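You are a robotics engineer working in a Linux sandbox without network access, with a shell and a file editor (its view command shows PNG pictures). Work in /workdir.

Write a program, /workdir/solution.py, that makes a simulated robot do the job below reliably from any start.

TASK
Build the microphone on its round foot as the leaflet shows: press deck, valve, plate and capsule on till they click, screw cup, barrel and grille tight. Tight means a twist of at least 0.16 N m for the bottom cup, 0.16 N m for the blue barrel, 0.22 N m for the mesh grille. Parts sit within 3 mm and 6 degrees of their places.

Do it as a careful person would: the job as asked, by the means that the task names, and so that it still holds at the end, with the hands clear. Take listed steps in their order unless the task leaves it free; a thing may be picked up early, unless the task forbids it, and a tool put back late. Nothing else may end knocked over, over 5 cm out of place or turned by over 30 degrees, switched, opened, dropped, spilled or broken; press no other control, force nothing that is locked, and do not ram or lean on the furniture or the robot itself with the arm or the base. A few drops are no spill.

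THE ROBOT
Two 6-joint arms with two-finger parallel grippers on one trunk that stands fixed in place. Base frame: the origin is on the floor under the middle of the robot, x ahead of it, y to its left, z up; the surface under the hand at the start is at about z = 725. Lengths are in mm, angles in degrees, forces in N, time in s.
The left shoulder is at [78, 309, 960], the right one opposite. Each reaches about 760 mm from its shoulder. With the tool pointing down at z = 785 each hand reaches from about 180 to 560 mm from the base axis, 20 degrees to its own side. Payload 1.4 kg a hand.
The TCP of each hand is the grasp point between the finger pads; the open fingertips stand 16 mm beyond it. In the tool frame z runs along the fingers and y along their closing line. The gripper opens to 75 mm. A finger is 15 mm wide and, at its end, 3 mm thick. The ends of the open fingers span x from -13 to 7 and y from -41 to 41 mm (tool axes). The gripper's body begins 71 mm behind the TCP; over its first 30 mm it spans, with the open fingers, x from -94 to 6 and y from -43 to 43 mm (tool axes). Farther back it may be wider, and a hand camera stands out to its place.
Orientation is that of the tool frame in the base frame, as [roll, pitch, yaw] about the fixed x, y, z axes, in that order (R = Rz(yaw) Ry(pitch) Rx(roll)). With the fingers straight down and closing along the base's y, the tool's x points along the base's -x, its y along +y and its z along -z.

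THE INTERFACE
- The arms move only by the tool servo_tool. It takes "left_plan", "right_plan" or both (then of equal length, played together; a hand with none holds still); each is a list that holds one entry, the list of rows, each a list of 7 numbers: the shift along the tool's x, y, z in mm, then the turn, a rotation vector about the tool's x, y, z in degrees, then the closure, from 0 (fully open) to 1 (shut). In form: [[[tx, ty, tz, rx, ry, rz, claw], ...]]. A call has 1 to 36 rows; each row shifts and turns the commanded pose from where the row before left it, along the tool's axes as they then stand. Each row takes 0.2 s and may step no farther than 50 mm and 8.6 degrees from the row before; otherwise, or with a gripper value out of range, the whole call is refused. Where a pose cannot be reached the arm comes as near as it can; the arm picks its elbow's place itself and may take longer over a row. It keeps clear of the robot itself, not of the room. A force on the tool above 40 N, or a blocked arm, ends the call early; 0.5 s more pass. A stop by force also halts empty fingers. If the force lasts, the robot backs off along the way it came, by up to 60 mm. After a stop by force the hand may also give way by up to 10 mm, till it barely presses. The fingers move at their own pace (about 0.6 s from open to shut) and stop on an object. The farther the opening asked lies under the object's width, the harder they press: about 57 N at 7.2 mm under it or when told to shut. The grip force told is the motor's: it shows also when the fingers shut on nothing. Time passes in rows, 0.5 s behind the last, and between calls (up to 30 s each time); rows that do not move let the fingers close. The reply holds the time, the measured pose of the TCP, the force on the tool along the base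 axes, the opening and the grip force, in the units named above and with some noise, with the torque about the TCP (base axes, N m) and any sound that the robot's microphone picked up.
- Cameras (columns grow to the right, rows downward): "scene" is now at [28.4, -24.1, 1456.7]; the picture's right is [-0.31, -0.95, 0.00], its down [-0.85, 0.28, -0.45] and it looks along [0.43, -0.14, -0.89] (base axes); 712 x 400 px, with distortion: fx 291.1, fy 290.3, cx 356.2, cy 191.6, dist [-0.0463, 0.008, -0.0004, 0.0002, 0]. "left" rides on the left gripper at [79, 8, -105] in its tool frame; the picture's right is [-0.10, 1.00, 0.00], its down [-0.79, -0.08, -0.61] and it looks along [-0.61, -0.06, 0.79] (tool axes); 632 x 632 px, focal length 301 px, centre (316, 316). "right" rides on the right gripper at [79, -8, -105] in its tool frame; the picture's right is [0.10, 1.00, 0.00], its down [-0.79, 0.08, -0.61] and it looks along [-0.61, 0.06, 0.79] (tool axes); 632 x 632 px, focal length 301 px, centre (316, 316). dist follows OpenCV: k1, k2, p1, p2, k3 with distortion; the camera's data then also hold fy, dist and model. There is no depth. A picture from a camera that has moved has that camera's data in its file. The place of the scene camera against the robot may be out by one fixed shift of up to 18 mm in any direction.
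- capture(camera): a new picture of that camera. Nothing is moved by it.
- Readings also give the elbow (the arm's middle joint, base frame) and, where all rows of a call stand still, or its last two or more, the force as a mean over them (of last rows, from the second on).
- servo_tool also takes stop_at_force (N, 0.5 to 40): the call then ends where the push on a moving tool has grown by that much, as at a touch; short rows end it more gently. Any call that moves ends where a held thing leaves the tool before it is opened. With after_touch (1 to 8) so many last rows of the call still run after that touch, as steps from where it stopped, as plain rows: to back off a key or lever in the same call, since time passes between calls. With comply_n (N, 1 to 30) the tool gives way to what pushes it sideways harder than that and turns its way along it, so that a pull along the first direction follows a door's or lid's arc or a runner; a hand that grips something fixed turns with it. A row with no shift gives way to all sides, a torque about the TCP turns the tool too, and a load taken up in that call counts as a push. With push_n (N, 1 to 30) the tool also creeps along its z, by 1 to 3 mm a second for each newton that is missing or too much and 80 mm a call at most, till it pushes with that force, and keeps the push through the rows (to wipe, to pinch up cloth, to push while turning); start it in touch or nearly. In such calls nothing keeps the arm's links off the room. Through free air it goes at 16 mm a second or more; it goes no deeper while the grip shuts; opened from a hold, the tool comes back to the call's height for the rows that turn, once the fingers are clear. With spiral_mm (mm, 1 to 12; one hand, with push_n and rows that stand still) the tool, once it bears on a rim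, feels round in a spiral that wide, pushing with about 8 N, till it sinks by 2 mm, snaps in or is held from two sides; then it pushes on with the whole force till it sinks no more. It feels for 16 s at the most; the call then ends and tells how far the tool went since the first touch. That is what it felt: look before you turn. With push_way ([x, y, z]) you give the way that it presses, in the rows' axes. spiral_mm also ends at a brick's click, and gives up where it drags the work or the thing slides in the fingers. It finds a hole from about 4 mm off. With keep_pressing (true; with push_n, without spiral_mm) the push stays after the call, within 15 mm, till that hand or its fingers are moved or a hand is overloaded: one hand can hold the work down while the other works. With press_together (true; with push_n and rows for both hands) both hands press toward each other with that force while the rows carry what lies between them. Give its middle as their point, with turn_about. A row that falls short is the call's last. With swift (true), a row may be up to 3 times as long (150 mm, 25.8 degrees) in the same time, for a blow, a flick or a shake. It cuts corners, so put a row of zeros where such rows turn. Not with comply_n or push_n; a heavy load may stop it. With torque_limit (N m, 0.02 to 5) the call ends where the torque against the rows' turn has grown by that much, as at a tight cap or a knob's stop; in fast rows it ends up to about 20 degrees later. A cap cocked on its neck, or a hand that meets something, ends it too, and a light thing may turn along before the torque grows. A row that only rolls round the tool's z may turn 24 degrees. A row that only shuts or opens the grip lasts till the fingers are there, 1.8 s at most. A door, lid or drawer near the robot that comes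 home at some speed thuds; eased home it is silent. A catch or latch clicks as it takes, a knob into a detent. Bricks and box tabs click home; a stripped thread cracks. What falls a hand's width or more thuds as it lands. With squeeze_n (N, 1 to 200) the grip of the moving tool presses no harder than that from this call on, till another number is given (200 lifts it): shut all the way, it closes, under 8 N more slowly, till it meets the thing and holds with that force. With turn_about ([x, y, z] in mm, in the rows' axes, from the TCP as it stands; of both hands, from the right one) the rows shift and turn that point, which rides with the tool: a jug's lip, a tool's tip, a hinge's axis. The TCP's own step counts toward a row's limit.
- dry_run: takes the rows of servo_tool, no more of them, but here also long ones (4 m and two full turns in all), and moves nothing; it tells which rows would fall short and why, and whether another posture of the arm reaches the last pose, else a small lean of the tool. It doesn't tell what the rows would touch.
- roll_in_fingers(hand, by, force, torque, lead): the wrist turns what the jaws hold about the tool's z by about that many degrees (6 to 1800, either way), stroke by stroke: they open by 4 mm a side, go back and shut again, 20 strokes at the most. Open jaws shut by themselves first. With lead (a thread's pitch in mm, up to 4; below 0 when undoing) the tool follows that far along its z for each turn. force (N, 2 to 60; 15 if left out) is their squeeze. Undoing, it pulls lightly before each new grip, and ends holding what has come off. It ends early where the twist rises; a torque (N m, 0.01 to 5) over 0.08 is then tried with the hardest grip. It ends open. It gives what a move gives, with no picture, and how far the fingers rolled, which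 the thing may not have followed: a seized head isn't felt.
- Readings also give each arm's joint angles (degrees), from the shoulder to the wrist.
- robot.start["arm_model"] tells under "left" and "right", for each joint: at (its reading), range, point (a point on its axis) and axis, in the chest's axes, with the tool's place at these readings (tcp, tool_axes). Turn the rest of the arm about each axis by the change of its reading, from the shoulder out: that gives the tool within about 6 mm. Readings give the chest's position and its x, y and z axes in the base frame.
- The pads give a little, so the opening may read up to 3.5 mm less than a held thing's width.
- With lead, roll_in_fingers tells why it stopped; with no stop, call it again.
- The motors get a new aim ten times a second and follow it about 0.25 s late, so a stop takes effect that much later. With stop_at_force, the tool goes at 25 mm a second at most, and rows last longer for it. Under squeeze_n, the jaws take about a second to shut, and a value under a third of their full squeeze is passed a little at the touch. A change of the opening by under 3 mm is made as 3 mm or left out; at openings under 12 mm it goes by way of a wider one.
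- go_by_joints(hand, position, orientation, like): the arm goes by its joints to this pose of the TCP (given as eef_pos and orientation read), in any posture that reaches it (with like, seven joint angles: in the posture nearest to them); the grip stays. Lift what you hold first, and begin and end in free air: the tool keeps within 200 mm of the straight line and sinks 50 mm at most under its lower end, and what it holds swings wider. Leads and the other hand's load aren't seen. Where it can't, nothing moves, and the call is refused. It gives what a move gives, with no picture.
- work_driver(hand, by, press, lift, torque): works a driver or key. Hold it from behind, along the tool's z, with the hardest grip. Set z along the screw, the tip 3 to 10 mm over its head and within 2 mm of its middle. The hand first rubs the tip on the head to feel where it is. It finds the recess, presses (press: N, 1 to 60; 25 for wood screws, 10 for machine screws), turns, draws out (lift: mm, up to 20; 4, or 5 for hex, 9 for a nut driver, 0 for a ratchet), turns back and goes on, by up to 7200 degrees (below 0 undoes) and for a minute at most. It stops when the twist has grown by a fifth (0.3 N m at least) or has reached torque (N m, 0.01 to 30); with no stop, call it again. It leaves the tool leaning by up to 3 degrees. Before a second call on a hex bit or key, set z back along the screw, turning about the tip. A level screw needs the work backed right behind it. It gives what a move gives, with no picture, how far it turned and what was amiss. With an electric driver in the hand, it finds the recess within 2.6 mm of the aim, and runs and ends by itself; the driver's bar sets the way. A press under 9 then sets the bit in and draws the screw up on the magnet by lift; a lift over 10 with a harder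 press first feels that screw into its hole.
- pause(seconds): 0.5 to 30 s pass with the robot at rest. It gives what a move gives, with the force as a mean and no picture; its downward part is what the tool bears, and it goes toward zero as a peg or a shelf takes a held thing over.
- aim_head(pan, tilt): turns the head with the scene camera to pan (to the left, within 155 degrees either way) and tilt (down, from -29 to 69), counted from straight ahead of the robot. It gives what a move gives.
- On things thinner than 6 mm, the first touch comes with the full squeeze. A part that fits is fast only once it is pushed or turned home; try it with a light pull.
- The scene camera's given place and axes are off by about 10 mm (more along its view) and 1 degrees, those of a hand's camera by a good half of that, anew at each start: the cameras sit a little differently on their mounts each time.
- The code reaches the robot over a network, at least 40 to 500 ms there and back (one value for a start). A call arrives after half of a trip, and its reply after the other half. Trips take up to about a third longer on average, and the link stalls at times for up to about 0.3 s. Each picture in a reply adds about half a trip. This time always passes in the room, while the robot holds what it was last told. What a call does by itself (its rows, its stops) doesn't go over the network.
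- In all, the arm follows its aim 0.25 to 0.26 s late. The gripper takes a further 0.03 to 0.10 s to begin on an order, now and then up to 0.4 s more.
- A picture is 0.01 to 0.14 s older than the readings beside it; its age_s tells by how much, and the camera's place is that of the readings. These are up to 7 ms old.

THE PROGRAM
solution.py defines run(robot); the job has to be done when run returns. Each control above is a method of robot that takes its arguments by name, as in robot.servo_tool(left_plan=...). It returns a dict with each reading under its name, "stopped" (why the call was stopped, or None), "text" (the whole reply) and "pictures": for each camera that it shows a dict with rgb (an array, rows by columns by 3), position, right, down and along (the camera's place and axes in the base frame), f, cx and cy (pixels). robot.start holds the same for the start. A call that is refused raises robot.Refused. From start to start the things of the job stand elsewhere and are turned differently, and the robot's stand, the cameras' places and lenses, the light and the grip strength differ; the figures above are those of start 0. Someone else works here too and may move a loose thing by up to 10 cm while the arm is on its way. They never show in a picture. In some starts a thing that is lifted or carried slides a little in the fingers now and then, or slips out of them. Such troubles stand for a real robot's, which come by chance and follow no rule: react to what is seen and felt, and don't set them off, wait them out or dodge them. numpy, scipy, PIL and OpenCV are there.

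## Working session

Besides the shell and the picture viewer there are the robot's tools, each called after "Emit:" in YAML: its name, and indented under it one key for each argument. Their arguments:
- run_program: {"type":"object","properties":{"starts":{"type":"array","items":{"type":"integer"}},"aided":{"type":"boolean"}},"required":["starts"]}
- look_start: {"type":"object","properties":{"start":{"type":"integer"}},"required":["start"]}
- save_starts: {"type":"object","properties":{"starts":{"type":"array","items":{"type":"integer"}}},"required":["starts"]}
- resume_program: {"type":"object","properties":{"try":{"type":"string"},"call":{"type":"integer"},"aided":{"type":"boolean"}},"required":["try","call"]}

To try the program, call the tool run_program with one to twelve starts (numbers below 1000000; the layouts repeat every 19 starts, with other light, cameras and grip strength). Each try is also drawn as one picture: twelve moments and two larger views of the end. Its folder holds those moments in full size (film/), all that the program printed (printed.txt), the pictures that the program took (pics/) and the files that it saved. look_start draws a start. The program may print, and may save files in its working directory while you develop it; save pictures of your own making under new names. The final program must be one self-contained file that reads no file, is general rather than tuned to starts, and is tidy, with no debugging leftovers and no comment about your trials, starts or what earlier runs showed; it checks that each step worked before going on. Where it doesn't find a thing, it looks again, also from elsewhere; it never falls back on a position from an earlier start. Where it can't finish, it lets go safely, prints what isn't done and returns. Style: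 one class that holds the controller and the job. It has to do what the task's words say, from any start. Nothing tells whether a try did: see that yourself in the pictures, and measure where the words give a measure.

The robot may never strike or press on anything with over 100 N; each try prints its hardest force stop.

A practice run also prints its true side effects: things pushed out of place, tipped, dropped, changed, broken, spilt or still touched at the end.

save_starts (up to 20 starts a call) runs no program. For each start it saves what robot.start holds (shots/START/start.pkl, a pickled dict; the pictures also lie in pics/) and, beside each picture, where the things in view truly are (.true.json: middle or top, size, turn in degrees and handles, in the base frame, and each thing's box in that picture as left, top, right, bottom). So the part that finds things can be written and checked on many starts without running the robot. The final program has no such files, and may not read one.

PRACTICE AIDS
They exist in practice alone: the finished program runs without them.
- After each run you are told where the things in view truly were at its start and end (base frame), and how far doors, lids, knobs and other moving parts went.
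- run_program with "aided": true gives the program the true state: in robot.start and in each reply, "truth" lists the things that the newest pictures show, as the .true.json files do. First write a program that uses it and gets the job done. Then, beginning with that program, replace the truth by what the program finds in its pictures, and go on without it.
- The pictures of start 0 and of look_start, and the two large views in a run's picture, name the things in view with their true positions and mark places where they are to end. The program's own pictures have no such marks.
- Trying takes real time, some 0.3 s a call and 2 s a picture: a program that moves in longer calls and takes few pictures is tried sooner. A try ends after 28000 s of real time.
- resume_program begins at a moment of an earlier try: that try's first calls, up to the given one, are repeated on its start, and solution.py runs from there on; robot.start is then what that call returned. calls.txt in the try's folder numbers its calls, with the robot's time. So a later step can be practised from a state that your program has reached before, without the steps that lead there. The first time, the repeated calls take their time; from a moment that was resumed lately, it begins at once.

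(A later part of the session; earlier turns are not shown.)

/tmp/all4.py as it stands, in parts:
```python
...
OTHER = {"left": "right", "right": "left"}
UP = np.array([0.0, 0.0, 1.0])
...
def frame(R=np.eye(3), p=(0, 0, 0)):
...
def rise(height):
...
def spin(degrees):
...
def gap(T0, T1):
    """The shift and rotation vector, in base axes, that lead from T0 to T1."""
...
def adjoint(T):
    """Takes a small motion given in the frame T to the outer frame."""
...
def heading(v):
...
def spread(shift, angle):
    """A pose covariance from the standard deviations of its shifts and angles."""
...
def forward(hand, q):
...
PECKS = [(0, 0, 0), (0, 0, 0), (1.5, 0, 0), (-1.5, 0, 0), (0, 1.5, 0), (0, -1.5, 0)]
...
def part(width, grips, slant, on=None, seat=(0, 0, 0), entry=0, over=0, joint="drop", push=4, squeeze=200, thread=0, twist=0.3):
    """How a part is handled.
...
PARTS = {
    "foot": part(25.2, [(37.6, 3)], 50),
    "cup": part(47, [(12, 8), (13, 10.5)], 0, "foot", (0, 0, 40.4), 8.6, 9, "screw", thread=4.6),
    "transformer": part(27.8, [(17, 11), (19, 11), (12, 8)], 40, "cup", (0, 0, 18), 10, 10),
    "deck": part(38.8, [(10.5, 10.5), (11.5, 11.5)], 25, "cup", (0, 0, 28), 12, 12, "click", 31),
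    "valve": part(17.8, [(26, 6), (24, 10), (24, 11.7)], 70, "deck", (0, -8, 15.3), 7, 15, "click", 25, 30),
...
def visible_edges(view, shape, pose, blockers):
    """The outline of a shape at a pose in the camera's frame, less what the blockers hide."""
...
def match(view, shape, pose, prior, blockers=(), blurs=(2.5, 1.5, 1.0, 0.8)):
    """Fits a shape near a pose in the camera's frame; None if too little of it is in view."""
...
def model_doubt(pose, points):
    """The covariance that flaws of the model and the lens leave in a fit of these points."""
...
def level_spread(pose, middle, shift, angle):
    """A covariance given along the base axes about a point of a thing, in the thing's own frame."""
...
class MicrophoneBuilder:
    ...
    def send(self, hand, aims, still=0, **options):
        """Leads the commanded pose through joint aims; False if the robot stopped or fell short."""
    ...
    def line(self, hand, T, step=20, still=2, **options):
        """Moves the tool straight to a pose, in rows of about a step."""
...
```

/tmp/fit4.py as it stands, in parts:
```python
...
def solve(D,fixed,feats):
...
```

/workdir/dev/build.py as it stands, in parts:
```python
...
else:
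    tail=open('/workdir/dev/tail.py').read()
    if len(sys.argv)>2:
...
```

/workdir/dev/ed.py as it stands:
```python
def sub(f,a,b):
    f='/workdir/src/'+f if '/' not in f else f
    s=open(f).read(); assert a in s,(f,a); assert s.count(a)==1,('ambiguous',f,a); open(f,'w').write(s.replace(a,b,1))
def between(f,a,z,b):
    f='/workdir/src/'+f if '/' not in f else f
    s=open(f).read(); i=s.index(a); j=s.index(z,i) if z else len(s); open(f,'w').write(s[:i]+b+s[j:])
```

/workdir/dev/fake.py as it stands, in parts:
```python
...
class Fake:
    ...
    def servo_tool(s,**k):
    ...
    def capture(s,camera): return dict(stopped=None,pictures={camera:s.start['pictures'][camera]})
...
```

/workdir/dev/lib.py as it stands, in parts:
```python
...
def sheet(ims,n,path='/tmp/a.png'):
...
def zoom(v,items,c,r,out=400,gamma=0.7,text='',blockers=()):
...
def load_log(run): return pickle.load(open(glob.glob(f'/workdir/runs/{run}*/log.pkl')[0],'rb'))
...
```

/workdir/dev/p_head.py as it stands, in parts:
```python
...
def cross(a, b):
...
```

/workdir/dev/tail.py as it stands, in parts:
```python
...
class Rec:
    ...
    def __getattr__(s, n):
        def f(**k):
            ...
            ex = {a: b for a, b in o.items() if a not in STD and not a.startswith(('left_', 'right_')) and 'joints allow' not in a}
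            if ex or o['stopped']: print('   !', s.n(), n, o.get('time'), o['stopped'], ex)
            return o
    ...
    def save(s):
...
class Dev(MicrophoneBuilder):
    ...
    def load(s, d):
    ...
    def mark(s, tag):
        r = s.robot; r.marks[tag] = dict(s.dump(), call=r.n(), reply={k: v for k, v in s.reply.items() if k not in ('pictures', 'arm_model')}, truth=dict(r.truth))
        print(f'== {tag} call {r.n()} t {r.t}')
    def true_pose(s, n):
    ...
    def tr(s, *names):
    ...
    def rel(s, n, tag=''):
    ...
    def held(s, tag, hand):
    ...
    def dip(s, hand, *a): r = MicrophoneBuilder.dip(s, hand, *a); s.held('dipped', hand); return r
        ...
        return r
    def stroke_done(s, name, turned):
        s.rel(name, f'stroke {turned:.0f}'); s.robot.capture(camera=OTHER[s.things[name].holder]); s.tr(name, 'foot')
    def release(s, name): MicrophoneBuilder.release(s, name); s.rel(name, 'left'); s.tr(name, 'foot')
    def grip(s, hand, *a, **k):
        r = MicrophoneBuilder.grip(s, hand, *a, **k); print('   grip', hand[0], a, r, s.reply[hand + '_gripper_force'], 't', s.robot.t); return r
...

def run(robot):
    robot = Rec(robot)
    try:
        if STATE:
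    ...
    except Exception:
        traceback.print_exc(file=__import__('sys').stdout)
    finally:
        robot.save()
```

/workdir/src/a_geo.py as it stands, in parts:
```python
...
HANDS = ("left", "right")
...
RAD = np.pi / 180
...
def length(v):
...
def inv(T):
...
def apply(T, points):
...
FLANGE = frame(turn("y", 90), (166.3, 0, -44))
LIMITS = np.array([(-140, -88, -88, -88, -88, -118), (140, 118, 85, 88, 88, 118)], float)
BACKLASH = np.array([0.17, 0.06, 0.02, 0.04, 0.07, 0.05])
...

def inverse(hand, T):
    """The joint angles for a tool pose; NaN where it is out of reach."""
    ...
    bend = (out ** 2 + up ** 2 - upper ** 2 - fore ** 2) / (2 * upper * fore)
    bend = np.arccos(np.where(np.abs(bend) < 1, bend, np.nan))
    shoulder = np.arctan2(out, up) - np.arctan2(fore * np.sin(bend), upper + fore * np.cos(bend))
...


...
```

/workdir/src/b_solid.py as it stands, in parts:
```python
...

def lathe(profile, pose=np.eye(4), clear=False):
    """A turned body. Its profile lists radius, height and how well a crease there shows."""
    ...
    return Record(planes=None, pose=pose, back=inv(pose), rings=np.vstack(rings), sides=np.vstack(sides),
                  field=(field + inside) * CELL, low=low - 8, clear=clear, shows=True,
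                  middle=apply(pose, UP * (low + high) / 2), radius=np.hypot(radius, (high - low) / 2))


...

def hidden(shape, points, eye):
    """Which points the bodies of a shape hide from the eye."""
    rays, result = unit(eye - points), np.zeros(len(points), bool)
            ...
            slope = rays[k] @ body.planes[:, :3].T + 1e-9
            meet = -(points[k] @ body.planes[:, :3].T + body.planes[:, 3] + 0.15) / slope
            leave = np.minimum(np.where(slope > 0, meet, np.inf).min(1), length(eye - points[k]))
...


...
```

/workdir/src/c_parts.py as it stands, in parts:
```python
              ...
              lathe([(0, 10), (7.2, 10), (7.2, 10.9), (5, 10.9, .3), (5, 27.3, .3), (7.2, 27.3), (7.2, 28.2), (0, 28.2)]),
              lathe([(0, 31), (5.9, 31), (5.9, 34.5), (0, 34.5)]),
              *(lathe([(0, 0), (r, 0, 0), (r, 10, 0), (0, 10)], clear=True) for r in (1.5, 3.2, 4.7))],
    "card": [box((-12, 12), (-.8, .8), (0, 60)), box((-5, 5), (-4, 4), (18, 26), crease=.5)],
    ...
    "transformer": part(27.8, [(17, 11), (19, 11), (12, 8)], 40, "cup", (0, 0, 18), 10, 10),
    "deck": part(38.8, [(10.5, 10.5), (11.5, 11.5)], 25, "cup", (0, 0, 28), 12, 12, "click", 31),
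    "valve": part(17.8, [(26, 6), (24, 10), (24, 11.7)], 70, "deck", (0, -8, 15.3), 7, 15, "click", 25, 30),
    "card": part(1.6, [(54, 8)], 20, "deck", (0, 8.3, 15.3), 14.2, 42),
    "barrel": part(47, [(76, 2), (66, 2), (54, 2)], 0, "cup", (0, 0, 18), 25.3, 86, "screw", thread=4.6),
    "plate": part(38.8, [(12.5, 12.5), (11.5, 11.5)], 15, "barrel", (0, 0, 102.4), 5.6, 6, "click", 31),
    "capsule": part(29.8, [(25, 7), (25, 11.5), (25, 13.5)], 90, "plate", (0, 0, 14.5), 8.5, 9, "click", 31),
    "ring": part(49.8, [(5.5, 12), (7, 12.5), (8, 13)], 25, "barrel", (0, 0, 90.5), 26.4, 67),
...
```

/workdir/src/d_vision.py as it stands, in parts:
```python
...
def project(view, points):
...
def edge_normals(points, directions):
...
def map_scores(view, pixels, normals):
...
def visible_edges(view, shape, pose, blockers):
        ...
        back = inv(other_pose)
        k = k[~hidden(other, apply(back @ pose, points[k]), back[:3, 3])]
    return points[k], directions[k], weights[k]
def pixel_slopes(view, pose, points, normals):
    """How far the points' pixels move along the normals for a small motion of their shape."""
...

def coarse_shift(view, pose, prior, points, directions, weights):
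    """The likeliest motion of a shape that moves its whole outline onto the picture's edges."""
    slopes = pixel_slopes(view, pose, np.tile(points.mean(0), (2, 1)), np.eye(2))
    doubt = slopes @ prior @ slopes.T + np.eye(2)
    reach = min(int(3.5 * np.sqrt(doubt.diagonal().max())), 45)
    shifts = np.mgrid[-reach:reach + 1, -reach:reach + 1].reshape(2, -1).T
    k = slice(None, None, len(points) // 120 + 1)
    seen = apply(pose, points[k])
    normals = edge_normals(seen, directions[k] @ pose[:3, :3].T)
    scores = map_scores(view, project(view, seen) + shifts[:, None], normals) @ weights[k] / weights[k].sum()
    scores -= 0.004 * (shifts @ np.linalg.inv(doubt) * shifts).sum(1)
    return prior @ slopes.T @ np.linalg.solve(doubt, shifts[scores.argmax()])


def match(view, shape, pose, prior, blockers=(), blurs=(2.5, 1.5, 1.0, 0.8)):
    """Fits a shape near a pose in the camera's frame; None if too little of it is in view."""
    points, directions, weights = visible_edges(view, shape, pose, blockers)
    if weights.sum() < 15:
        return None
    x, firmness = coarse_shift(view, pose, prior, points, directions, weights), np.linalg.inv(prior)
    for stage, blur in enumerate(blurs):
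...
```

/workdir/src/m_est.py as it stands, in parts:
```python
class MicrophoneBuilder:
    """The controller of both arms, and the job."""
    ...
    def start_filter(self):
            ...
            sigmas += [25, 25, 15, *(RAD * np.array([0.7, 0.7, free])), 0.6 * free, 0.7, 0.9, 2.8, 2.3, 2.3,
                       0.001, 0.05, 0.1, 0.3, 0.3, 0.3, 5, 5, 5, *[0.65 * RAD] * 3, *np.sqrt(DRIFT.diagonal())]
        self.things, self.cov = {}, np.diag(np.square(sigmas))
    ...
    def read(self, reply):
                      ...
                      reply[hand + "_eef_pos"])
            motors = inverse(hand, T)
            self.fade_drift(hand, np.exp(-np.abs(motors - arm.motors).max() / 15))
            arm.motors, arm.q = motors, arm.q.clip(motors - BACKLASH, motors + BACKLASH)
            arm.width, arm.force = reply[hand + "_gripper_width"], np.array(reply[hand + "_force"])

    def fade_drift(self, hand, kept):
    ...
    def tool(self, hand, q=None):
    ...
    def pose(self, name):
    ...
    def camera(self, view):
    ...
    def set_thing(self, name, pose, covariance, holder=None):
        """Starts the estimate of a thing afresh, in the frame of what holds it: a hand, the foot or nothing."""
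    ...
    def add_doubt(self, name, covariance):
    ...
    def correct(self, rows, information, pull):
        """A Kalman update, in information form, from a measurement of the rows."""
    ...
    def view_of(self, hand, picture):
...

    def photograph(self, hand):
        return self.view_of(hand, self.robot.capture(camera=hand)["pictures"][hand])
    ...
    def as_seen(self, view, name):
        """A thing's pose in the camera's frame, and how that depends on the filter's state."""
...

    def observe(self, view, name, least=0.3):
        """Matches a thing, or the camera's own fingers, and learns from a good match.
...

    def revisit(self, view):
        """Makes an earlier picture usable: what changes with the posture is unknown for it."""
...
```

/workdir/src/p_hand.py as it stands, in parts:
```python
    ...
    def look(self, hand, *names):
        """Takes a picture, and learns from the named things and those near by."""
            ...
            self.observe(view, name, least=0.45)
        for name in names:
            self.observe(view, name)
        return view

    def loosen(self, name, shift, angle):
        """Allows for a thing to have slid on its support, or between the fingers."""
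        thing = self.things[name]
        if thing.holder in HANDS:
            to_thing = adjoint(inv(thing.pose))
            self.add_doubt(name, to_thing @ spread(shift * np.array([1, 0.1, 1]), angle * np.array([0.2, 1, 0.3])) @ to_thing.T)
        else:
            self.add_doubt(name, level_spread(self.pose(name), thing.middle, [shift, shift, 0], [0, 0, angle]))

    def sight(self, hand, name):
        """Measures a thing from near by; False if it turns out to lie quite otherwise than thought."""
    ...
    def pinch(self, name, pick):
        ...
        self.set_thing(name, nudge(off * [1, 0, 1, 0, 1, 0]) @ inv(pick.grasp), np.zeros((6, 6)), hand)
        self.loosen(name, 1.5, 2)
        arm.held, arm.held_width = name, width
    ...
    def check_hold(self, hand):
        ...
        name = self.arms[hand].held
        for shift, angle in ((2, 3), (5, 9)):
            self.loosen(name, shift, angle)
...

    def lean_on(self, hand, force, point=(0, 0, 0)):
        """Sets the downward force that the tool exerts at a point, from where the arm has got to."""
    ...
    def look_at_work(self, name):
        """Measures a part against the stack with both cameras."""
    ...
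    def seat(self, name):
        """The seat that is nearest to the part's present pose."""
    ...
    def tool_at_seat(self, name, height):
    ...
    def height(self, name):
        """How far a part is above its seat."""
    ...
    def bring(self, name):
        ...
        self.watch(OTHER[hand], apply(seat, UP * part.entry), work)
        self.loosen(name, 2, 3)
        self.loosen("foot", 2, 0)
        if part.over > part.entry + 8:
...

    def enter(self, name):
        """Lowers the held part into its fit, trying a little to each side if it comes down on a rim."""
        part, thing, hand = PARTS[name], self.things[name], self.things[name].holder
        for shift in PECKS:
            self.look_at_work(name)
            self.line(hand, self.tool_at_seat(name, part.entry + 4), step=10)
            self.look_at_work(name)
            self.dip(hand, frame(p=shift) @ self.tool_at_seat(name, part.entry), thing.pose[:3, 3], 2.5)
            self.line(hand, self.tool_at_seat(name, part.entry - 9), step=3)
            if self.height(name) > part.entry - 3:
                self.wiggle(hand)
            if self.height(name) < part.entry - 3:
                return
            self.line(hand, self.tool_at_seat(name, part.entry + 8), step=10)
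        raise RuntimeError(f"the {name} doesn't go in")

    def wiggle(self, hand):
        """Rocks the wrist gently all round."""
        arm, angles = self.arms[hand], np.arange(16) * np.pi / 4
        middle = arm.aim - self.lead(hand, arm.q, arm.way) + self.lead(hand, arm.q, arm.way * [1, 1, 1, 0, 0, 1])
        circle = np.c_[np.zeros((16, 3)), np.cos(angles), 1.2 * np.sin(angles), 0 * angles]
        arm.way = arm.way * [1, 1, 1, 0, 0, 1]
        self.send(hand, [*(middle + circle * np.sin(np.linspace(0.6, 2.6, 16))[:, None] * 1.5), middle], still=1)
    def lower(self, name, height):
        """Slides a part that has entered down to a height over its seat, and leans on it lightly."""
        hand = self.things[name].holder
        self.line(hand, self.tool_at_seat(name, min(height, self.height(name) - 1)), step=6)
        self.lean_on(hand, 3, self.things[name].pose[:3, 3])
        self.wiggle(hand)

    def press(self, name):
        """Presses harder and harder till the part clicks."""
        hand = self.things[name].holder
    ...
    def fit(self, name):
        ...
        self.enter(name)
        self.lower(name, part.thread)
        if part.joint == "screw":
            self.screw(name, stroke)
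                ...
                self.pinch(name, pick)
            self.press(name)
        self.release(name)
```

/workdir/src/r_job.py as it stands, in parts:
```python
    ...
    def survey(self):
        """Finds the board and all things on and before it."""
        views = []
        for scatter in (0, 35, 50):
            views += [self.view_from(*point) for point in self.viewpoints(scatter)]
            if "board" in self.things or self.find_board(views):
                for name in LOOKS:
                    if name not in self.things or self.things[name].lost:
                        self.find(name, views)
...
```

View /tmp/a.png

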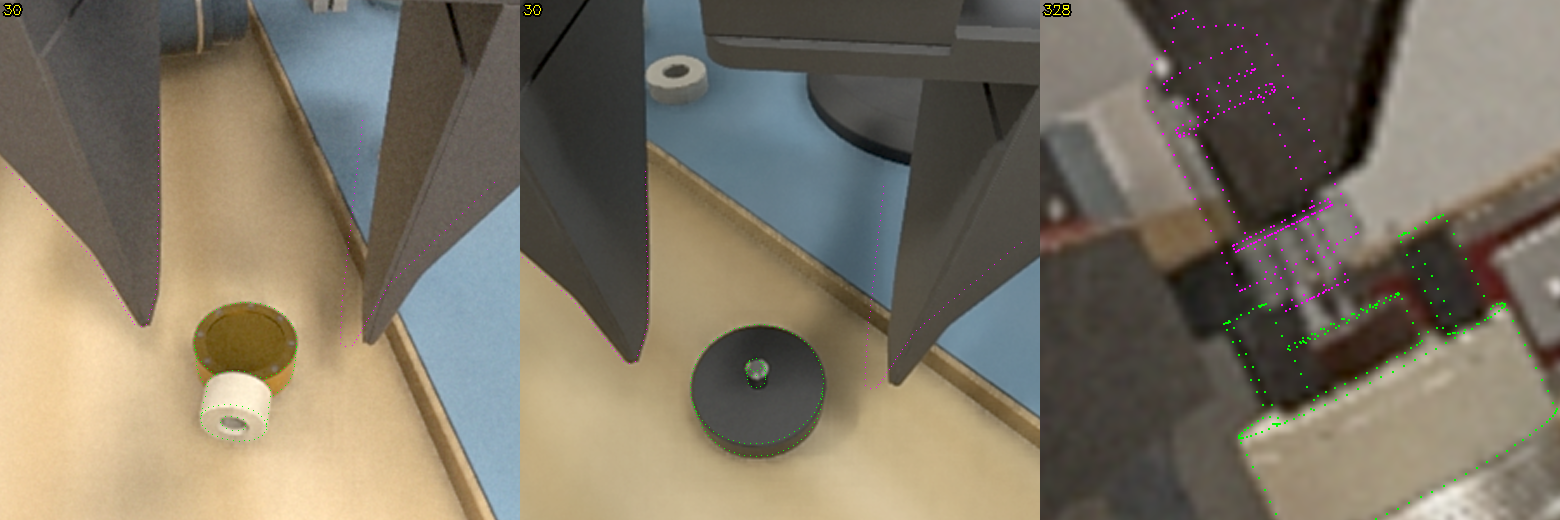

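```bash
cd /workdir; cat > /tmp/e.py <<'E'
exec(open('/workdir/dev/ed.py').read())
between('d_vision.py','def coarse_shift','def match','''def coarse_shift(view, pose, prior, points, directions, weights):
    """The likeliest motion of a shape that shifts and scales its whole outline onto the picture's edges."""
    k, middle = slice(None, None, len(points) // 120 + 1), points.mean(0)
    seen, centre = apply(pose, points[k]), apply(pose, middle)
    normals, pixels = edge_normals(seen, directions[k] @ pose[:3, :3].T), project(view, seen)
    spokes = pixels - project(view, centre)
    extent = length(spokes).mean()
    nearer = -pose[2, :3] * extent / centre[2]
    slopes = np.vstack([pixel_slopes(view, pose, np.tile(middle, (2, 1)), np.eye(2)), np.r_[nearer, np.cross(middle, nearer)]])
    doubt = slopes @ prior @ slopes.T + np.diag([1, 1, 0.1])
    u, v, w = np.minimum(3.5 * np.sqrt(doubt.diagonal()), (45, 45, 12)).astype(int)
    shifts = np.mgrid[-u:u + 1, -v:v + 1, -(w // 2) * 2:w + 1:2].reshape(3, -1).T
    oddness = (shifts @ np.linalg.inv(doubt) * shifts).sum(1)
    shifts, oddness = shifts[oddness < 16], oddness[oddness < 16]
    scores = map_scores(view, pixels + shifts[:, None, :2] + shifts[:, None, 2:] * spokes / extent, normals)
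    best = (scores @ weights[k] / weights[k].sum() - 0.004 * oddness).argmax()
    return prior @ slopes.T @ np.linalg.solve(doubt, shifts[best])


''')
sub('m_est.py','0.3, 0.3, 0.3, 5, 5, 5,','0.3, 0.3, 0.3, 5, 5, 8,')
sub('b_solid.py','def hidden(shape, points, eye):\n    """Which points the bodies of a shape hide from the eye."""','def hidden(shape, points, eye, margin=-0.15):\n    """Which points the bodies of a shape, flat ones grown by a margin, hide from the eye."""')
sub('b_solid.py','body.planes[:, 3] + 0.15) / slope','body.planes[:, 3] - margin) / slope')
sub('d_vision.py','k = k[~hidden(other, apply(back @ pose, points[k]), back[:3, 3])]','k = k[~hidden(other, apply(back @ pose, points[k]), back[:3, 3], 0.7)]')
sub('c_parts.py''','''(0, 34.5)]),
              *(lathe([(0, 0), (r, 0, 0), (r, 10, 0), (0, 10)], clear=True) for r in (1.5, 3.2, 4.7))],''','''(0, 34.5)]),
              lathe([(0, 0), (5, 0), (5, 10), (0, 10)], clear=True, shows=False)],''')
sub('b_solid.py','def lathe(profile, pose=np.eye(4), clear=False):','def lathe(profile, pose=np.eye(4), clear=False, shows=True):')
sub('b_solid.py','clear=clear, shows=True,','clear=clear, shows=shows,')
sub('a_geo.py','LIMITS = np.array([(-140, -88, -88,','LIMITS = np.array([(-140, -88, -60,')
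sub('m_est.py','''            motors = inverse(hand, T)
''','''            motors = inverse(hand, T)
            if np.isnan(motors).any():
                motors = np.delete(reply[hand + "_joint angles"], 2) * [-1, 1, 1, 1, 1, -1] - [0, 0, 90, 0, 90, 0]
''')
E
python /tmp/e.py; cat > /tmp/t7.py <<'E'
exec(open('/workdir/dev/lib.py').read())
E=[]
S=[pickle.load(open(f,'rb')) for f in sorted(glob.glob('/workdir/shots/*/start.pkl'))]
for r in ('017_start19','017_start24','017_start27','017_start31'): S.append(load_log(r)[0][2])
for st in S:
    b=MicrophoneBuilder(Record(start=st)); o=[]
    for h in HANDS:
        v=b.view_of(h,st['pictures'][h]); t=time.time(); ok=b.observe(v,h); e=b.arms[h].errors[3]/[1,1,1,RAD,RAD,RAD]; E.append(e)
        o.append(f'{ok} {v.last.score:.2f} {v.last.surprise:2.0f} {e.round(1)} {time.time()-t:.2f}s')
    print(*o)
print(np.std(E,0),np.mean(E,0)); print(st['left_joint angles'],b.arms['left'].motors,st['right_joint angles'],b.arms['right'].motors)
E
python /tmp/t7.py
```

```text
True 0.86  3 [-2.7 -2.9 -1.3 -0.7  0.4 -0.1] 0.95s True 0.82  2 [ 2.4 -4.3  6.3 -0.3  0.  -0. ] 0.69s
True 0.87  4 [ 0.7 -5.2 -9.5 -0.5  0.   0.2] 0.67s True 0.84  3 [-0.6 -4.9  2.8 -0.7 -0.1 -0.1] 0.68s
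True 0.93  2 [-0.9  3.9  5.1 -0.6  0.2  0.3] 0.65s True 0.88  3 [  3.2   1.4 -10.5  -0.3   0.3   0.1] 0.69s
True 0.84  4 [ 2.6 -8.   2.  -0.5 -0.2 -0.2] 0.65s True 0.85  4 [-4.9 -7.9  3.3  0.   0.1 -0.1] 0.65s
True 0.84  3 [ 6.  -2.1 -3.9 -0.3 -0.3  0.2] 0.67s True 0.80  3 [-1.  -3.5 -6.6 -0.5  0.6 -0.4] 0.62s
True 0.50 17 [-2.6 -2.6 10.6  0.5 -2.  -1. ] 1.01s True 0.87  4 [-0.6 -7.5  1.4 -0.5  0.5 -0.3] 0.72s
True 0.89  4 [ 4.8 -1.8  4.1 -0.6 -0.7  0.2] 0.77s True 0.81  4 [-5.6 -3.7 -9.6  0.2  0.5 -0.2] 0.66s
True 0.88  3 [  2.7   1.5 -10.7  -0.   -0.5   0.4] 0.55s True 0.83  1 [-0.8 -2.9  5.4 -0.2  0.2 -0.1] 0.56s
True 0.84  5 [  1.   -3.9 -12.9  -0.7   0.    0.3] 0.62s True 0.88  1 [3.3 0.8 3.9 0.1 0.1 0. ] 0.51s
True 0.90  2 [  1.3   1.6 -12.1  -0.   -0.1  -0.1] 0.53s True 0.82  1 [-3.5 -0.9  5.4  0.2 -0.3  0. ] 0.61s
True 0.86  3 [ 4.6 -4.   2.  -0.4 -0.6  0.1] 0.87s True 0.84  1 [-2.4 -2.  -0.5 -0.2  0.4 -0.1] 0.72s
True 0.88  2 [ 6.5 -2.7 -0.5 -0.1  0.4 -0.1] 0.83s True 0.80  5 [-6.4 -2.1  9.5 -0.6  0.5 -0.2] 0.79s
True 0.88  1 [ 0.2 -1.2  7.1 -0.2  0.2 -0. ] 0.69s True 0.83  3 [-4.6  2.   7.7  0.2  0.4 -0.2] 0.65s
True 0.88  3 [-2.2 -0.5  4.1 -0.8 -0.4  0.1] 0.92s True 0.85  1 [-4.  -1.5  5.1 -0.2  0.1  0.1] 0.67s
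True 0.90  3 [-0.6 -4.9  4.9 -0.5  0.5  0.2] 0.65s True 0.84  3 [ 3.3 -2.6  0.7 -0.8 -0.   0.2] 0.64s
True 0.85  4 [ 7.3 -3.8  6.2 -0.4 -0.2  0.3] 0.64s True 0.83  1 [-3.1  3.1 -6.  -0.   0.2  0.1] 0.69s
True 0.78  4 [ -1.4  -1.8 -13.   -0.   -0.5   0.5] 0.93s True 0.88  6 [10.1 -5.2 -3.1 -0.1 -0.1 -0.3] 0.69s
True 0.68  5 [ 9.4 -1.2 -1.8  0.3 -0.5  0. ] 0.66s True 0.89  1 [ 4.5 -0.4 -0.5 -0.2  0.3  0.3] 0.64s
True 0.87  1 [ 3.  -1.   2.9 -0.  -0.4 -0.1] 0.65s True 0.79 10 [-8.7 -6.7 14.6  0.1  0.7 -0.5] 0.66s
True 0.88  3 [ 4.2  1.6  0.  -0.5 -0.2  0.5] 0.66s True 0.82  7 [-1.6 -5.6 13.7 -0.8  0.5 -0.1] 0.66s
True 0.85  1 [ 2.2 -1.8 -2.1 -0.3 -0.2  0.5] 0.67s True 0.84  1 [ 1.2 -3.2  1.2 -0.1  0.1 -0.5] 0.65s
True 0.87  3 [ 1.8 -1.4  1.4  0.1 -0.4  0.8] 0.66s True 0.84  5 [-3.9  4.9 14.4 -0.3  0.1  0.1] 0.65s
True 0.88  1 [-0.8 -1.4 -1.2 -0.5 -0.  -0.1] 0.69s True 0.84  4 [-5.5 -0.9  5.   0.   0.9 -0.1] 0.67s
[4.12 2.92 6.93 0.32 0.47 0.31] [ 0.38 -2.11  0.98 -0.24  0.01  0.02]
[31.6, 16.2, 0.0, 91.4, 72.0, 89.4, 31.0] [-31.6   16.18   1.44  71.93  -0.55 -31.01] [28.3, 11.2, 0.0, 86.0, 82.6, 89.5, 28.0] [28.31 11.21 -3.92 82.57  0.49 28.01]
```

```bash
cd /workdir; cat > /tmp/e.py <<'E'
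exec(open('/workdir/dev/ed.py').read())
between('m_est.py','            motors = inverse(hand, T)\n','            self.fade_drift(hand, np.exp','            motors = inverse(hand, T, reach=np.inf)\n')
sub('a_geo.py','def inverse(hand, T):','def inverse(hand, T, reach=1):')
sub('a_geo.py','np.where(np.abs(bend) < 1, bend, np.nan)','np.where(np.abs(bend) < reach, np.clip(bend, -1, 1), np.nan)')
E
python /tmp/e.py; cat > /tmp/t7.py <<'E'
exec(open('/workdir/dev/lib.py').read())
F=sorted(glob.glob('/workdir/shots/*/start.pkl')); ims=[]
for i in (5,17):
    st=pickle.load(open(F[i],'rb')); print(F[i]); h='left'
    b=MicrophoneBuilder(Record(start=st)); v=b.view_of(h,st['pictures'][h]); b.observe(v,h)
    ims.append(zoom(v,[(v.grippers[h],inv(b.camera(v))@b.tool(h))],(316,380),200,700))
    for d in (-24,-16,-8,0,8,16,24):
        b=MicrophoneBuilder(Record(start=st)); b.arms[h].errors[3][2]=d; v=b.view_of(h,st['pictures'][h]); b.observe(v,h); print(d,v.last.score,b.arms[h].errors[3]/[1,1,1,RAD,RAD,RAD])
sheet(ims,2)
E
python /tmp/t7.py
```

```text
/workdir/shots/13/start.pkl
-24 0.4988668879079497 [ 4.43 -7.25 -6.8  -1.43 -0.94  0.95]
-16 0.5304826213074145 [  0.   0. -16.   0.   0.   0.]
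-8 0.5275835124212193 [ 4.23 -8.83 -2.13 -1.97 -1.39  0.62]
0 0.5003282943512225 [-2.65 -2.63 10.58  0.5  -2.05 -0.97]
8 0.9055271750000387 [-3.96 -7.1  19.12 -0.59 -0.53  0.14]
16 0.9055291577103535 [-4.02 -7.04 19.14 -0.6  -0.53  0.14]
24 0.9056090613846347 [-4.1  -6.97 19.15 -0.61 -0.53  0.14]
/workdir/shots/8/start.pkl
-24 0.4825095263651455 [  2.74  -1.28 -21.87  -0.68   0.4   -0.18]
-16 0.7902298505250672 [ 9.42 -0.9  -1.77  0.35 -0.47 -0.04]
-8 0.7899537297809386 [ 9.36 -0.95 -1.73  0.36 -0.48 -0.04]
0 0.6837462373091754 [ 9.36 -1.2  -1.76  0.29 -0.5   0.03]
8 0.7904704768075843 [ 9.31 -1.04 -1.67  0.36 -0.51 -0.04]
16 0.5925176325800945 [ 8.51 -3.11  3.63  0.06  0.2   0.49]
24 0.5919339179706973 [ 8.48 -3.23  4.19  0.11  0.27  0.54]
```

```bash
cd /workdir; cat > /tmp/e.py <<'E'
exec(open('/workdir/dev/ed.py').read())
between('m_est.py','    def observe(self','    def revisit','''    def compare(self, view, name, doubt=0):
        """Matches a thing, or the camera's own fingers, near its estimate; None if too little is in view."""
        seen, rows = self.as_seen(view, name)
        shape = view.grippers[name] if name in HANDS else self.things[name].shape
        blockers = self.blockers(view, name)
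        points = visible_edges(view, shape, seen, blockers)[0]
        if len(points) < 20:
            return None
        floor = model_doubt(seen, points)
        prior = rows @ self.cov @ rows.T + floor + doubt
        fit = match(view, shape, seen, prior, blockers)
        return fit and Record(rows=rows, floor=floor, prior=prior, **vars(fit))

    def observe(self, view, name, least=0.3):
        """Learns from a thing's match if that is good, and tells whether it is."""
        fit = self.compare(view, name)
        if not fit or fit.score < (0.6 if name in HANDS else least) or fit.surprise > 25:
            return False
        soften = np.linalg.inv(np.eye(6) + fit.information @ fit.floor)
        self.correct(fit.rows, soften @ fit.information, soften @ (fit.information + np.linalg.inv(fit.prior)) @ fit.x)
        view.found[name] = fit.score
        return True

    def find_fingers(self, views):
        """The first measure of a camera's place on its hand; it is least sure along the view."""
        hand, tries = views[0].hand, []
        mount = self.arms[hand].errors[3]
        for view in views:
            for mount[2] in (-18, -9, 0, 9, 18):
                tries.append((self.compare(view, hand).score, mount[2], view))
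        _, mount[2], view = max(tries, key=lambda entry: entry[0])
        self.observe(view, hand)

''')
sub('r_job.py','''        views = []
        for scatter in (0, 35, 50):
            views += [self.view_from(*point) for point in self.viewpoints(scatter)]
''','''        views = []
        for scatter in (0, 35, 50):
            views += [self.view_from(*point) for point in self.viewpoints(scatter)]
            for hand in HANDS * (not scatter):
                self.find_fingers([view for view in views if view.hand == hand][1::3])
''')
between('p_hand.py','    def loosen','    def sight','''    def slide_doubt(self, name, shift, angle):
        """The covariance of a slide of a thing on its support, or between the fingers."""
        thing = self.things[name]
        if thing.holder not in HANDS:
            return level_spread(self.pose(name), thing.middle, [shift, shift, 0], [0, 0, angle])
        to_thing = adjoint(inv(thing.pose))
        return to_thing @ spread(shift * np.array([1, 0.1, 1]), angle * np.array([0.2, 1, 0.3])) @ to_thing.T

    def loosen(self, name, shift, angle):
        self.add_doubt(name, self.slide_doubt(name, shift, angle))

''')
sub('p_hand.py','''        for name in names:
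            self.observe(view, name)
        return view
''','''        for name in names:
            self.observe(view, name)
            if self.things[name].holder in HANDS:
                self.mind_slide(view, name)
        return view

    def mind_slide(self, view, name):
        """Follows a held thing that fits the view clearly better some way off its estimate."""
        fit = self.compare(view, name, self.slide_doubt(name, 4, 8))
        if fit and fit.score > view.found.get(name, 0.3) + 0.08:
            self.loosen(name, 4, 8)
            self.observe(view, name)
''')
between('p_hand.py','        for shift, angle in ((2, 3), (5, 9)):','    def lean_on','''        self.loosen(name, 0.5, 1)
        if name not in self.look(hand, name).found:
            raise RuntimeError(f"the {name} has slipped in the fingers")

''')
sub('p_hand.py','''        self.loosen(name, 2, 3)
        self.loosen("foot", 2, 0)''','''        self.loosen(name, 0.5, 1)
        self.loosen("foot", 1, 0)''')
sub('p_hand.py','self.loosen(name, 1.5, 2)','self.loosen(name, 1.2, 2)')
between('/workdir/dev/tail.py','    def observe(s','    def photograph','''    def compare(s, view, name, *a):
        view.last = MicrophoneBuilder.compare(s, view, name, *a); return view.last
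    def observe(s, view, name, *a, **k):
        X0 = inv(s.camera(view)) @ s.pose(name) if name not in HANDS else None
        r = MicrophoneBuilder.observe(s, view, name, *a, **k)
        if view.last is not None and hasattr(view, 'notes'):
            d = length(apply(inv(s.camera(view)) @ s.pose(name) - X0, s.things[name].middle)) if X0 is not None else 0
            view.notes.append(f"{name[:5]} {view.last.score:.2f}/{view.last.surprise:.0f}/{d:.1f}{'' if r else '!'}")
        return r
    def mind_slide(s, view, name):
        p = s.things[name].pose; MicrophoneBuilder.mind_slide(s, view, name); d = gap(p, s.things[name].pose)
        if np.abs(d).max() > 1e-6: print('   SLIDE', name, apply(s.things[name].pose - p, s.things[name].middle), d[3:] / RAD)
''')
sub('/workdir/dev/tail.py',"traceback.print_exc(file=__import__('sys').stdout)","print('CRASH', ' < '.join(f'{f.name}:{f.lineno}' for f in traceback.extract_tb(__import__('sys').exc_info()[2])[::-1]), repr(__import__('sys').exc_info()[1]))")
sub('/workdir/dev/tail.py',"""        robot.save()
""","""        robot.save(); print = real; open('full.txt', 'w').write('\\n'.join(LINES))
        print('\\n'.join(l[:200] for l in LINES if l.startswith(LOUD))[-LIMIT:])
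""")
sub('/workdir/dev/tail.py',"""def run(robot):
    robot = Rec(robot)
""","""LINES, real, LOUD, LIMIT = [], print, ('CRASH', 'TROUBLE', '>'), 1200
def run(robot):
    global print
    print = lambda *a, **k: LINES.append(' '.join(map(str, a)))
    robot = Rec(robot)
""")
sub('/workdir/dev/tail.py',"if ex or o['stopped']: print('   !', s.n(), n, o.get('time'), o['stopped'], ex)","if ex or o['stopped']: print('   !', s.n(), n, o.get('time'), ex or o['stopped'])")
E
python /tmp/e.py; grep -n "valve_held" runs/017_start31/printed.txt; sed -n 1,3p runs/017_start31/calls.txt | cut -c1-200
cat > /tmp/j_v.py <<'E'
LOUD = ('CRASH', 'TROUBLE', '>', '   rel', '   !', '   truth', '   SL'); LIMIT = 3500
def job(b):
    for n in ('cup', 'deck'):
        P = inv(b.pose('foot')) @ b.pose(n); z = {'cup': 40.4, 'deck': 68.4}[n]
        b.set_thing(n, rise(z) @ spin(heading(P[:3, 0])), spread(.15, [.2, .2, 2]), 'foot')
    name = 'valve'; part, thing = PARTS[name], b.things[name]; hand = thing.holder
    b.bring(name); b.mark('brought')
    b.look_at_work(name); b.line(hand, b.tool_at_seat(name, part.entry + 6), step=10); b.look_at_work(name); b.tr('valve', 'deck')
    b.dip(hand, frame(p=(1.5, 1, 0)) @ b.tool_at_seat(name, part.entry + 2), thing.pose[:3, 3], 1.5); b.look_at_work(name); b.tr('valve', 'deck'); b.mark('dipped')
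    way = b.tool(hand)[:3, :3].T @ -UP
    b.read(b.robot.servo_tool(**{hand + '_plan': [[[0, 0, 0, 0, 0, 0, 1]] * 2]}, push_n=20, spiral_mm=4, push_way=way.tolist()))
    print('>', b.reply['text'][-420:]); b.rel(name, 'spiral'); b.look_at_work(name); b.rel(name, 'seen'); b.tr('valve', 'deck', 'foot')
E
python dev/build.py /tmp/j_v.py 017_start31 valve_held
```

```text
171:== valve_held call 256 t 581.6
1 1.1 s go_by_joints
2 4.0 s servo_tool
3 4.6 s capture
resume at call 256
built 1865 lines
```

Emit:
resume_program:
  try: "017_start31"
  call: 256
  aided: true

```text
start 31: the program ran to its end; ended at 618 s after 20 calls; force stops 0; side effects: pb mic valve is still touched; picture: runs/018_start31/film.png
truly, at the start (base frame, mm): round microphone foot middle [611.0, 7.0, 761.0], turned 70.0 degrees; copper transformer middle [628.0, 131.0, 748.0], turned -49.0 degrees; green circuit card middle [461.0, 198.0, 767.0], turned -90.0 degrees; red trim ring middle [607.0, -290.0, 741.0], turned -108.0 degrees; yellow windscreen middle [460.0, -335.0, 764.0], turned -90.0 degrees; bottom cup middle [460.0, 125.0, 751.0], turned -90.0 degrees; valve deck middle [550.0, 208.0, 752.0], turned -114.0 degrees; slim glass valve middle [455.0, 58.0, 761.0], turned -90.0 degrees; blue barrel middle [364.0, 221.0, 748.0], turned 105.0 degrees; capsule plate middle [485.0, -164.0, 748.0], turned -178.0 degrees; gold capsule middle [414.0, 31.0, 740.0], turned -93.0 degrees; mesh grille middle [331.0, -186.0, 749.0], turned -108.0 degrees; microphone parts board middle [570.0, -30.0, 737.0], turned -90.0 degrees; red synth plug middle [450.0, -426.0, 744.0], turned 0.0 degrees; red synth plug middle [487.0, -426.0, 744.0], turned 0.0 degrees
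truly, at the end (base frame, mm): round microphone foot middle [286.0, -23.0, 749.0], turned 100.0 degrees; green circuit card middle [459.0, 198.0, 767.0], turned -90.0 degrees; red trim ring middle [607.0, -290.0, 741.0], turned -108.0 degrees; yellow windscreen middle [460.0, -335.0, 764.0], turned -90.0 degrees; bottom cup middle [286.0, -23.0, 779.0], turned -86.0 degrees; valve deck middle [286.0, -23.0, 808.0], turned -159.0 degrees; slim glass valve middle [283.0, -17.0, 831.0], turned -69.0 degrees; blue barrel middle [364.0, 221.0, 748.0], turned 105.0 degrees; capsule plate middle [485.0, -164.0, 748.0], turned -178.0 degrees; gold capsule middle [414.0, 31.0, 740.0], turned -93.0 degrees; mesh grille middle [331.0, -186.0, 749.0], turned -108.0 degrees; red synth plug middle [450.0, -426.0, 744.0], turned 0.0 degrees; microphone parts board middle [570.0, -30.0, 737.0], turned -90.0 degrees; red synth plug middle [487.0, -426.0, 744.0], turned 0.0 degrees; red synth lead middle [469.0, -550.0, 740.0]; green synth plug middle [635.0, -426.0, 744.0], turned 0.0 degrees
   truth valve [284.0, -17.0, 838.0] yaw -69.0 tilt 0 [817.0, 859.0] {} | est [281.77 -22.17 841.9 ] tilt 1.3
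   truth deck [286.0, -23.0, 808.0] yaw -159.0 tilt 0 [793.0, 823.0] {} | est [284.48 -28.73 808.53] tilt 0.3
   rel dipped valve [0.46 0.04 9.87] tilt [ 0.91 -1.16] t 608.7 F [ 0.6 -2.7  5.7] [0.01, 0.13, 0.05] w 16.3
   truth valve [284.0, -17.0, 836.0] yaw -69.0 tilt 0 [815.0, 858.0] {} | est [282.27 -21.82 839.73] tilt 1.4
   truth deck [286.0, -23.0, 808.0] yaw -159.0 tilt 0 [793.0, 823.0] {} | est [284.48 -28.73 808.58] tilt 0.4
   ! 274 servo_tool 616.1 {'the left tool went since the first touch': [-0.2, 0.2, -5.5], 'heard': 'snap', 'stopped in row 2 (left hand)': 'it sank and bears again, or is held from two sides; the comm
> t_elbow: [237.1, -297.0, 1172.2]
left joints allow a turn about the tool's z of: [170.0, -70.0]
the left tool went since the first touch: [-0.2, 0.2, -5.5]
chest position: [-0.1, 0.1, 959.8]
chest a
   rel spiral valve [-0.52 -0.49  3.85] tilt [ 0.89 -1.  ] t 616.1 F [ 0.  -0.7  3.1] [0.05, 0.04, 0.0] w 16.3
   rel seen valve [-0.75 -0.79  4.15] tilt [ 1.19 -1.15] t 616.1 F [ 0.  -0.7  3.1] [0.05, 0.04, 0.0] w 16.3
   truth valve [283.0, -17.0, 831.0] yaw -69.0 tilt 0 [810.0, 852.0] {} | est [281.97 -22.17 834.  ] tilt 1.2
   truth deck [286.0, -23.0, 808.0] yaw -159.0 tilt 0 [793.0, 823.0] {} | est [284.49 -28.67 808.6 ] tilt 0.5
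   truth foot [286.0, -23.0, 749.0] yaw 100.0 tilt 0 [725.0, 774.0] {} | est [284.91 -28.67 749.39] tilt 0.3
```

```bash
cd /workdir; sed -n 1,22p runs/017_start31/printed.txt | cut -c1-200; sed -n 1,12p runs/017_start24/printed.txt | cut -c1-200; grep -n "stopped\|went" <(python - <<'E'
exec(open('/workdir/dev/lib.py').read())
for n,k,o,st in load_log('018_start31'):
    if k.get('spiral_mm'): print(o['stopped'])
E
)
```

```text
   found foot42 ring35 wind27 card30 tran36 caps24 barr33 plat45 rack24! cup35 deck39 gril29 valv25 stan36
== surveyed call 26 t 44.8
site [285. -30. 725.]
   look 28 r right 0.87/6/0.0 foot 0.55/33/0.0!
   reconsider foot False was 0.00 rival [0.17 0.16] shift [0. 0. 0.] turn 0
TROUBLE the foot isn't where it was
   found foot41
   look 36 r right 0.84/6/0.0 foot 0.60/7/2.6
   look 38 r right 0.88/4/0.0 foot 0.62/3/1.1
   settle r 0 calls miss 1.57 -> 1.57 [ 1.44 -0.48 -0.61] t 108.3
   settle r 6 calls miss 1.81 -> 2.57 [1.84 1.27 1.82] t 120.2
   grip r (0, 200) 25.5 60.4 t 121.7
   grip r (41.2,) 41.5 0.1 t 132.7
   look 52 r right 0.71/3/0.0 capsu 0.51/4/0.5 foot 0.60/7/1.5
   truth foot [286.0, -23.0, 749.0] yaw 100.0 tilt 0 [725.0, 774.0] {} | est [282.96 -32.59 749.49] tilt 0.1
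== foot call 52 t 135.1
   plan cup 1.1s left rank 0 slant 0 steep 1 open 69 cost 18 fit
   look 54 l left 0.91/1/0.0 card 0.58/29/0.0! barre 0.73/6/1.3 valve 0.46/3/0.6 cup 0.64/1/0.2
   look 56 l left 0.86/0/0.0 card 0.54/14/0.7 barre 0.76/7/1.0 valve 0.38/6/0.0! cup 0.58/2/0.3
   settle l 1 calls miss 2.10 -> 0.70 [ 0.51 -0.29  0.55] t 153.5
   settle l 2 calls miss 2.78 -> 1.20 [-1.16  0.22  0.33] t 159.1
   grip l (0, 200) 46.2 59.9 t 161.2
   found foot40 ring34 wind28 card28 tran34 caps31 barr29 plat42 rack25 cup34 deck34 gril25 E9 valv28 stan41
== surveyed call 26 t 31.3
site [265.   0. 725.]
   look 28 r right 0.84/3/0.0 foot 0.51/18/4.0
   reconsider foot False was 0.51 rival [0.22 0.6 ] shift [-1.1  -1.09  0.65] turn 1
   look 30 r right 0.87/3/0.0 foot 0.56/1/1.6
numpy/linalg/_linalg.py:2431: RuntimeWarning: invalid value encountered in det
  r = _umath_linalg.det(a, signature=signature)
Traceback (most recent call last):
  File "solution.py", line 1812, in run
    job(b)
    ~~~^^^
1:stopped in row 2 (left hand): it sank and bears again, or is held from two sides; the commanded pose is now the measured one
```

```bash
cd /workdir; cat > /tmp/e.py <<'E'
exec(open('/workdir/dev/ed.py').read())
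sub('p_hand.py','''            if self.things[name].holder in HANDS:
                self.mind_slide(view, name)''','''            if self.things[name].holder != "foot":
                self.mind_slide(view, name)''')
between('p_hand.py','    def mind_slide','    def slide_doubt','''    def mind_slide(self, view, name):
        """Follows a thing that fits the view clearly better some way off its estimate."""
        doubt = self.slide_doubt(name, 4, 8)
        fit = self.compare(view, name, doubt)
        if fit and fit.score > view.found.get(name, 0.3) + 0.08:
            self.add_doubt(name, doubt + np.outer(fit.x, fit.x))
            self.observe(view, name)

''')
sub('c_parts.py','[(26, 6), (24, 10), (24, 11.7)], 70, "deck", (0, -8, 15.3), 7, 15, "click", 25, 30)','[(27, 7), (25, 10), (25, 11.7)], 70, "deck", (0, -7.7, 17.2), 5.1, 13, "click", 22, 40)')
sub('c_parts.py','12, 12, "click", 31)','12, 12, "click", 28)')
sub('c_parts.py','5.6, 6, "click", 31)','5.6, 6, "click", 28)')
sub('c_parts.py','8.5, 9, "click", 31)','8.5, 9, "click", 25)')
between('p_hand.py','    def enter(self','    def wiggle','''    def enter(self, name):
        """Lowers the held part into its fit, feeling for that if it comes down on a rim."""
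        part, thing, hand = PARTS[name], self.things[name], self.things[name].holder
        for shift in PECKS:
            self.look_at_work(name)
            self.line(hand, self.tool_at_seat(name, part.entry + 5), step=10)
            self.look_at_work(name)
            self.dip(hand, frame(p=shift) @ self.tool_at_seat(name, part.entry), thing.pose[:3, 3], 2.5)
            self.line(hand, self.tool_at_seat(name, part.entry - 7), step=3)
            if self.height(name) > part.entry - 3:
                self.feel_in(hand, 6)
            if self.clicked or self.height(name) < part.entry - 3:
                return
            self.line(hand, self.tool_at_seat(name, part.entry + 8), step=10)
        raise RuntimeError(f"the {name} doesn't go in")

    def feel_in(self, hand, force):
        """Has the robot feel round till the held part sinks in, and push it on with a force."""
        down = forward(hand, self.arms[hand].q)[:3, :3].T @ -UP
        self.send(hand, [], still=2, push_n=force, spiral_mm=4, push_way=down.tolist())

''')
sub('p_hand.py','''        hand = self.things[name].holder
        for force in np.arange(7, PARTS[name].push + 1, 3):
            going = self.lean_on(hand, force, self.things[name].pose[:3, 3])
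            if not going or self.clicked:
                break
''','''        hand = self.things[name].holder
        if not self.clicked:
            self.feel_in(hand, PARTS[name].push)
        for force in np.arange(10, 35, 3):
            if self.clicked or not self.lean_on(hand, force, self.things[name].pose[:3, 3]):
                break
''')
sub('p_hand.py','''        self.lower(name, part.thread)
        if part.joint == "screw":''','''        if not self.clicked:
            self.lower(name, part.thread)
        if part.joint == "screw":''')
sub('p_hand.py','''            self.press(name)
        self.release(name)
''','''            self.press(name)
        self.release(name)
        self.confirm(name)

    def confirm(self, name):
        if PARTS[name].joint != "drop":
            self.set_thing(name, inv(self.pose("foot")) @ self.seat(name), spread(0.15, [0.2, 0.2, 2]), "foot")
''')
sub('/workdir/dev/tail.py',"    def stroke_done(s, name, turned):\n        s.rel(name, f'stroke {turned:.0f}'); s.robot.capture(camera=OTHER[s.things[name].holder]); s.tr(name, 'foot')",
"""    def stroke_done(s, name, turned):
        s.rel(name, f'stroke {turned:.0f}')
        if name != 'cup': s.robot.capture(camera=OTHER[s.things[name].holder]); s.tr(name, 'foot')
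    def feel_in(s, hand, f): s.held('pre-feel', hand); MicrophoneBuilder.feel_in(s, hand, f); s.held(f'felt {f}', hand)""")
sub('/workdir/dev/tail.py',"print(f'== {tag} call {r.n()} t {r.t}')","print(f'== {tag} call {r.n()} t {r.t}'); s.last_mark = tag")
sub('/workdir/dev/tail.py',"        robot.save(); print = real;","        print('> last mark', list(robot.marks)[-1:]); robot.save(); print = real;")
E
python /tmp/e.py; python dev/build.py /tmp/j_mech.py
```

```text
built 1888 lines
```

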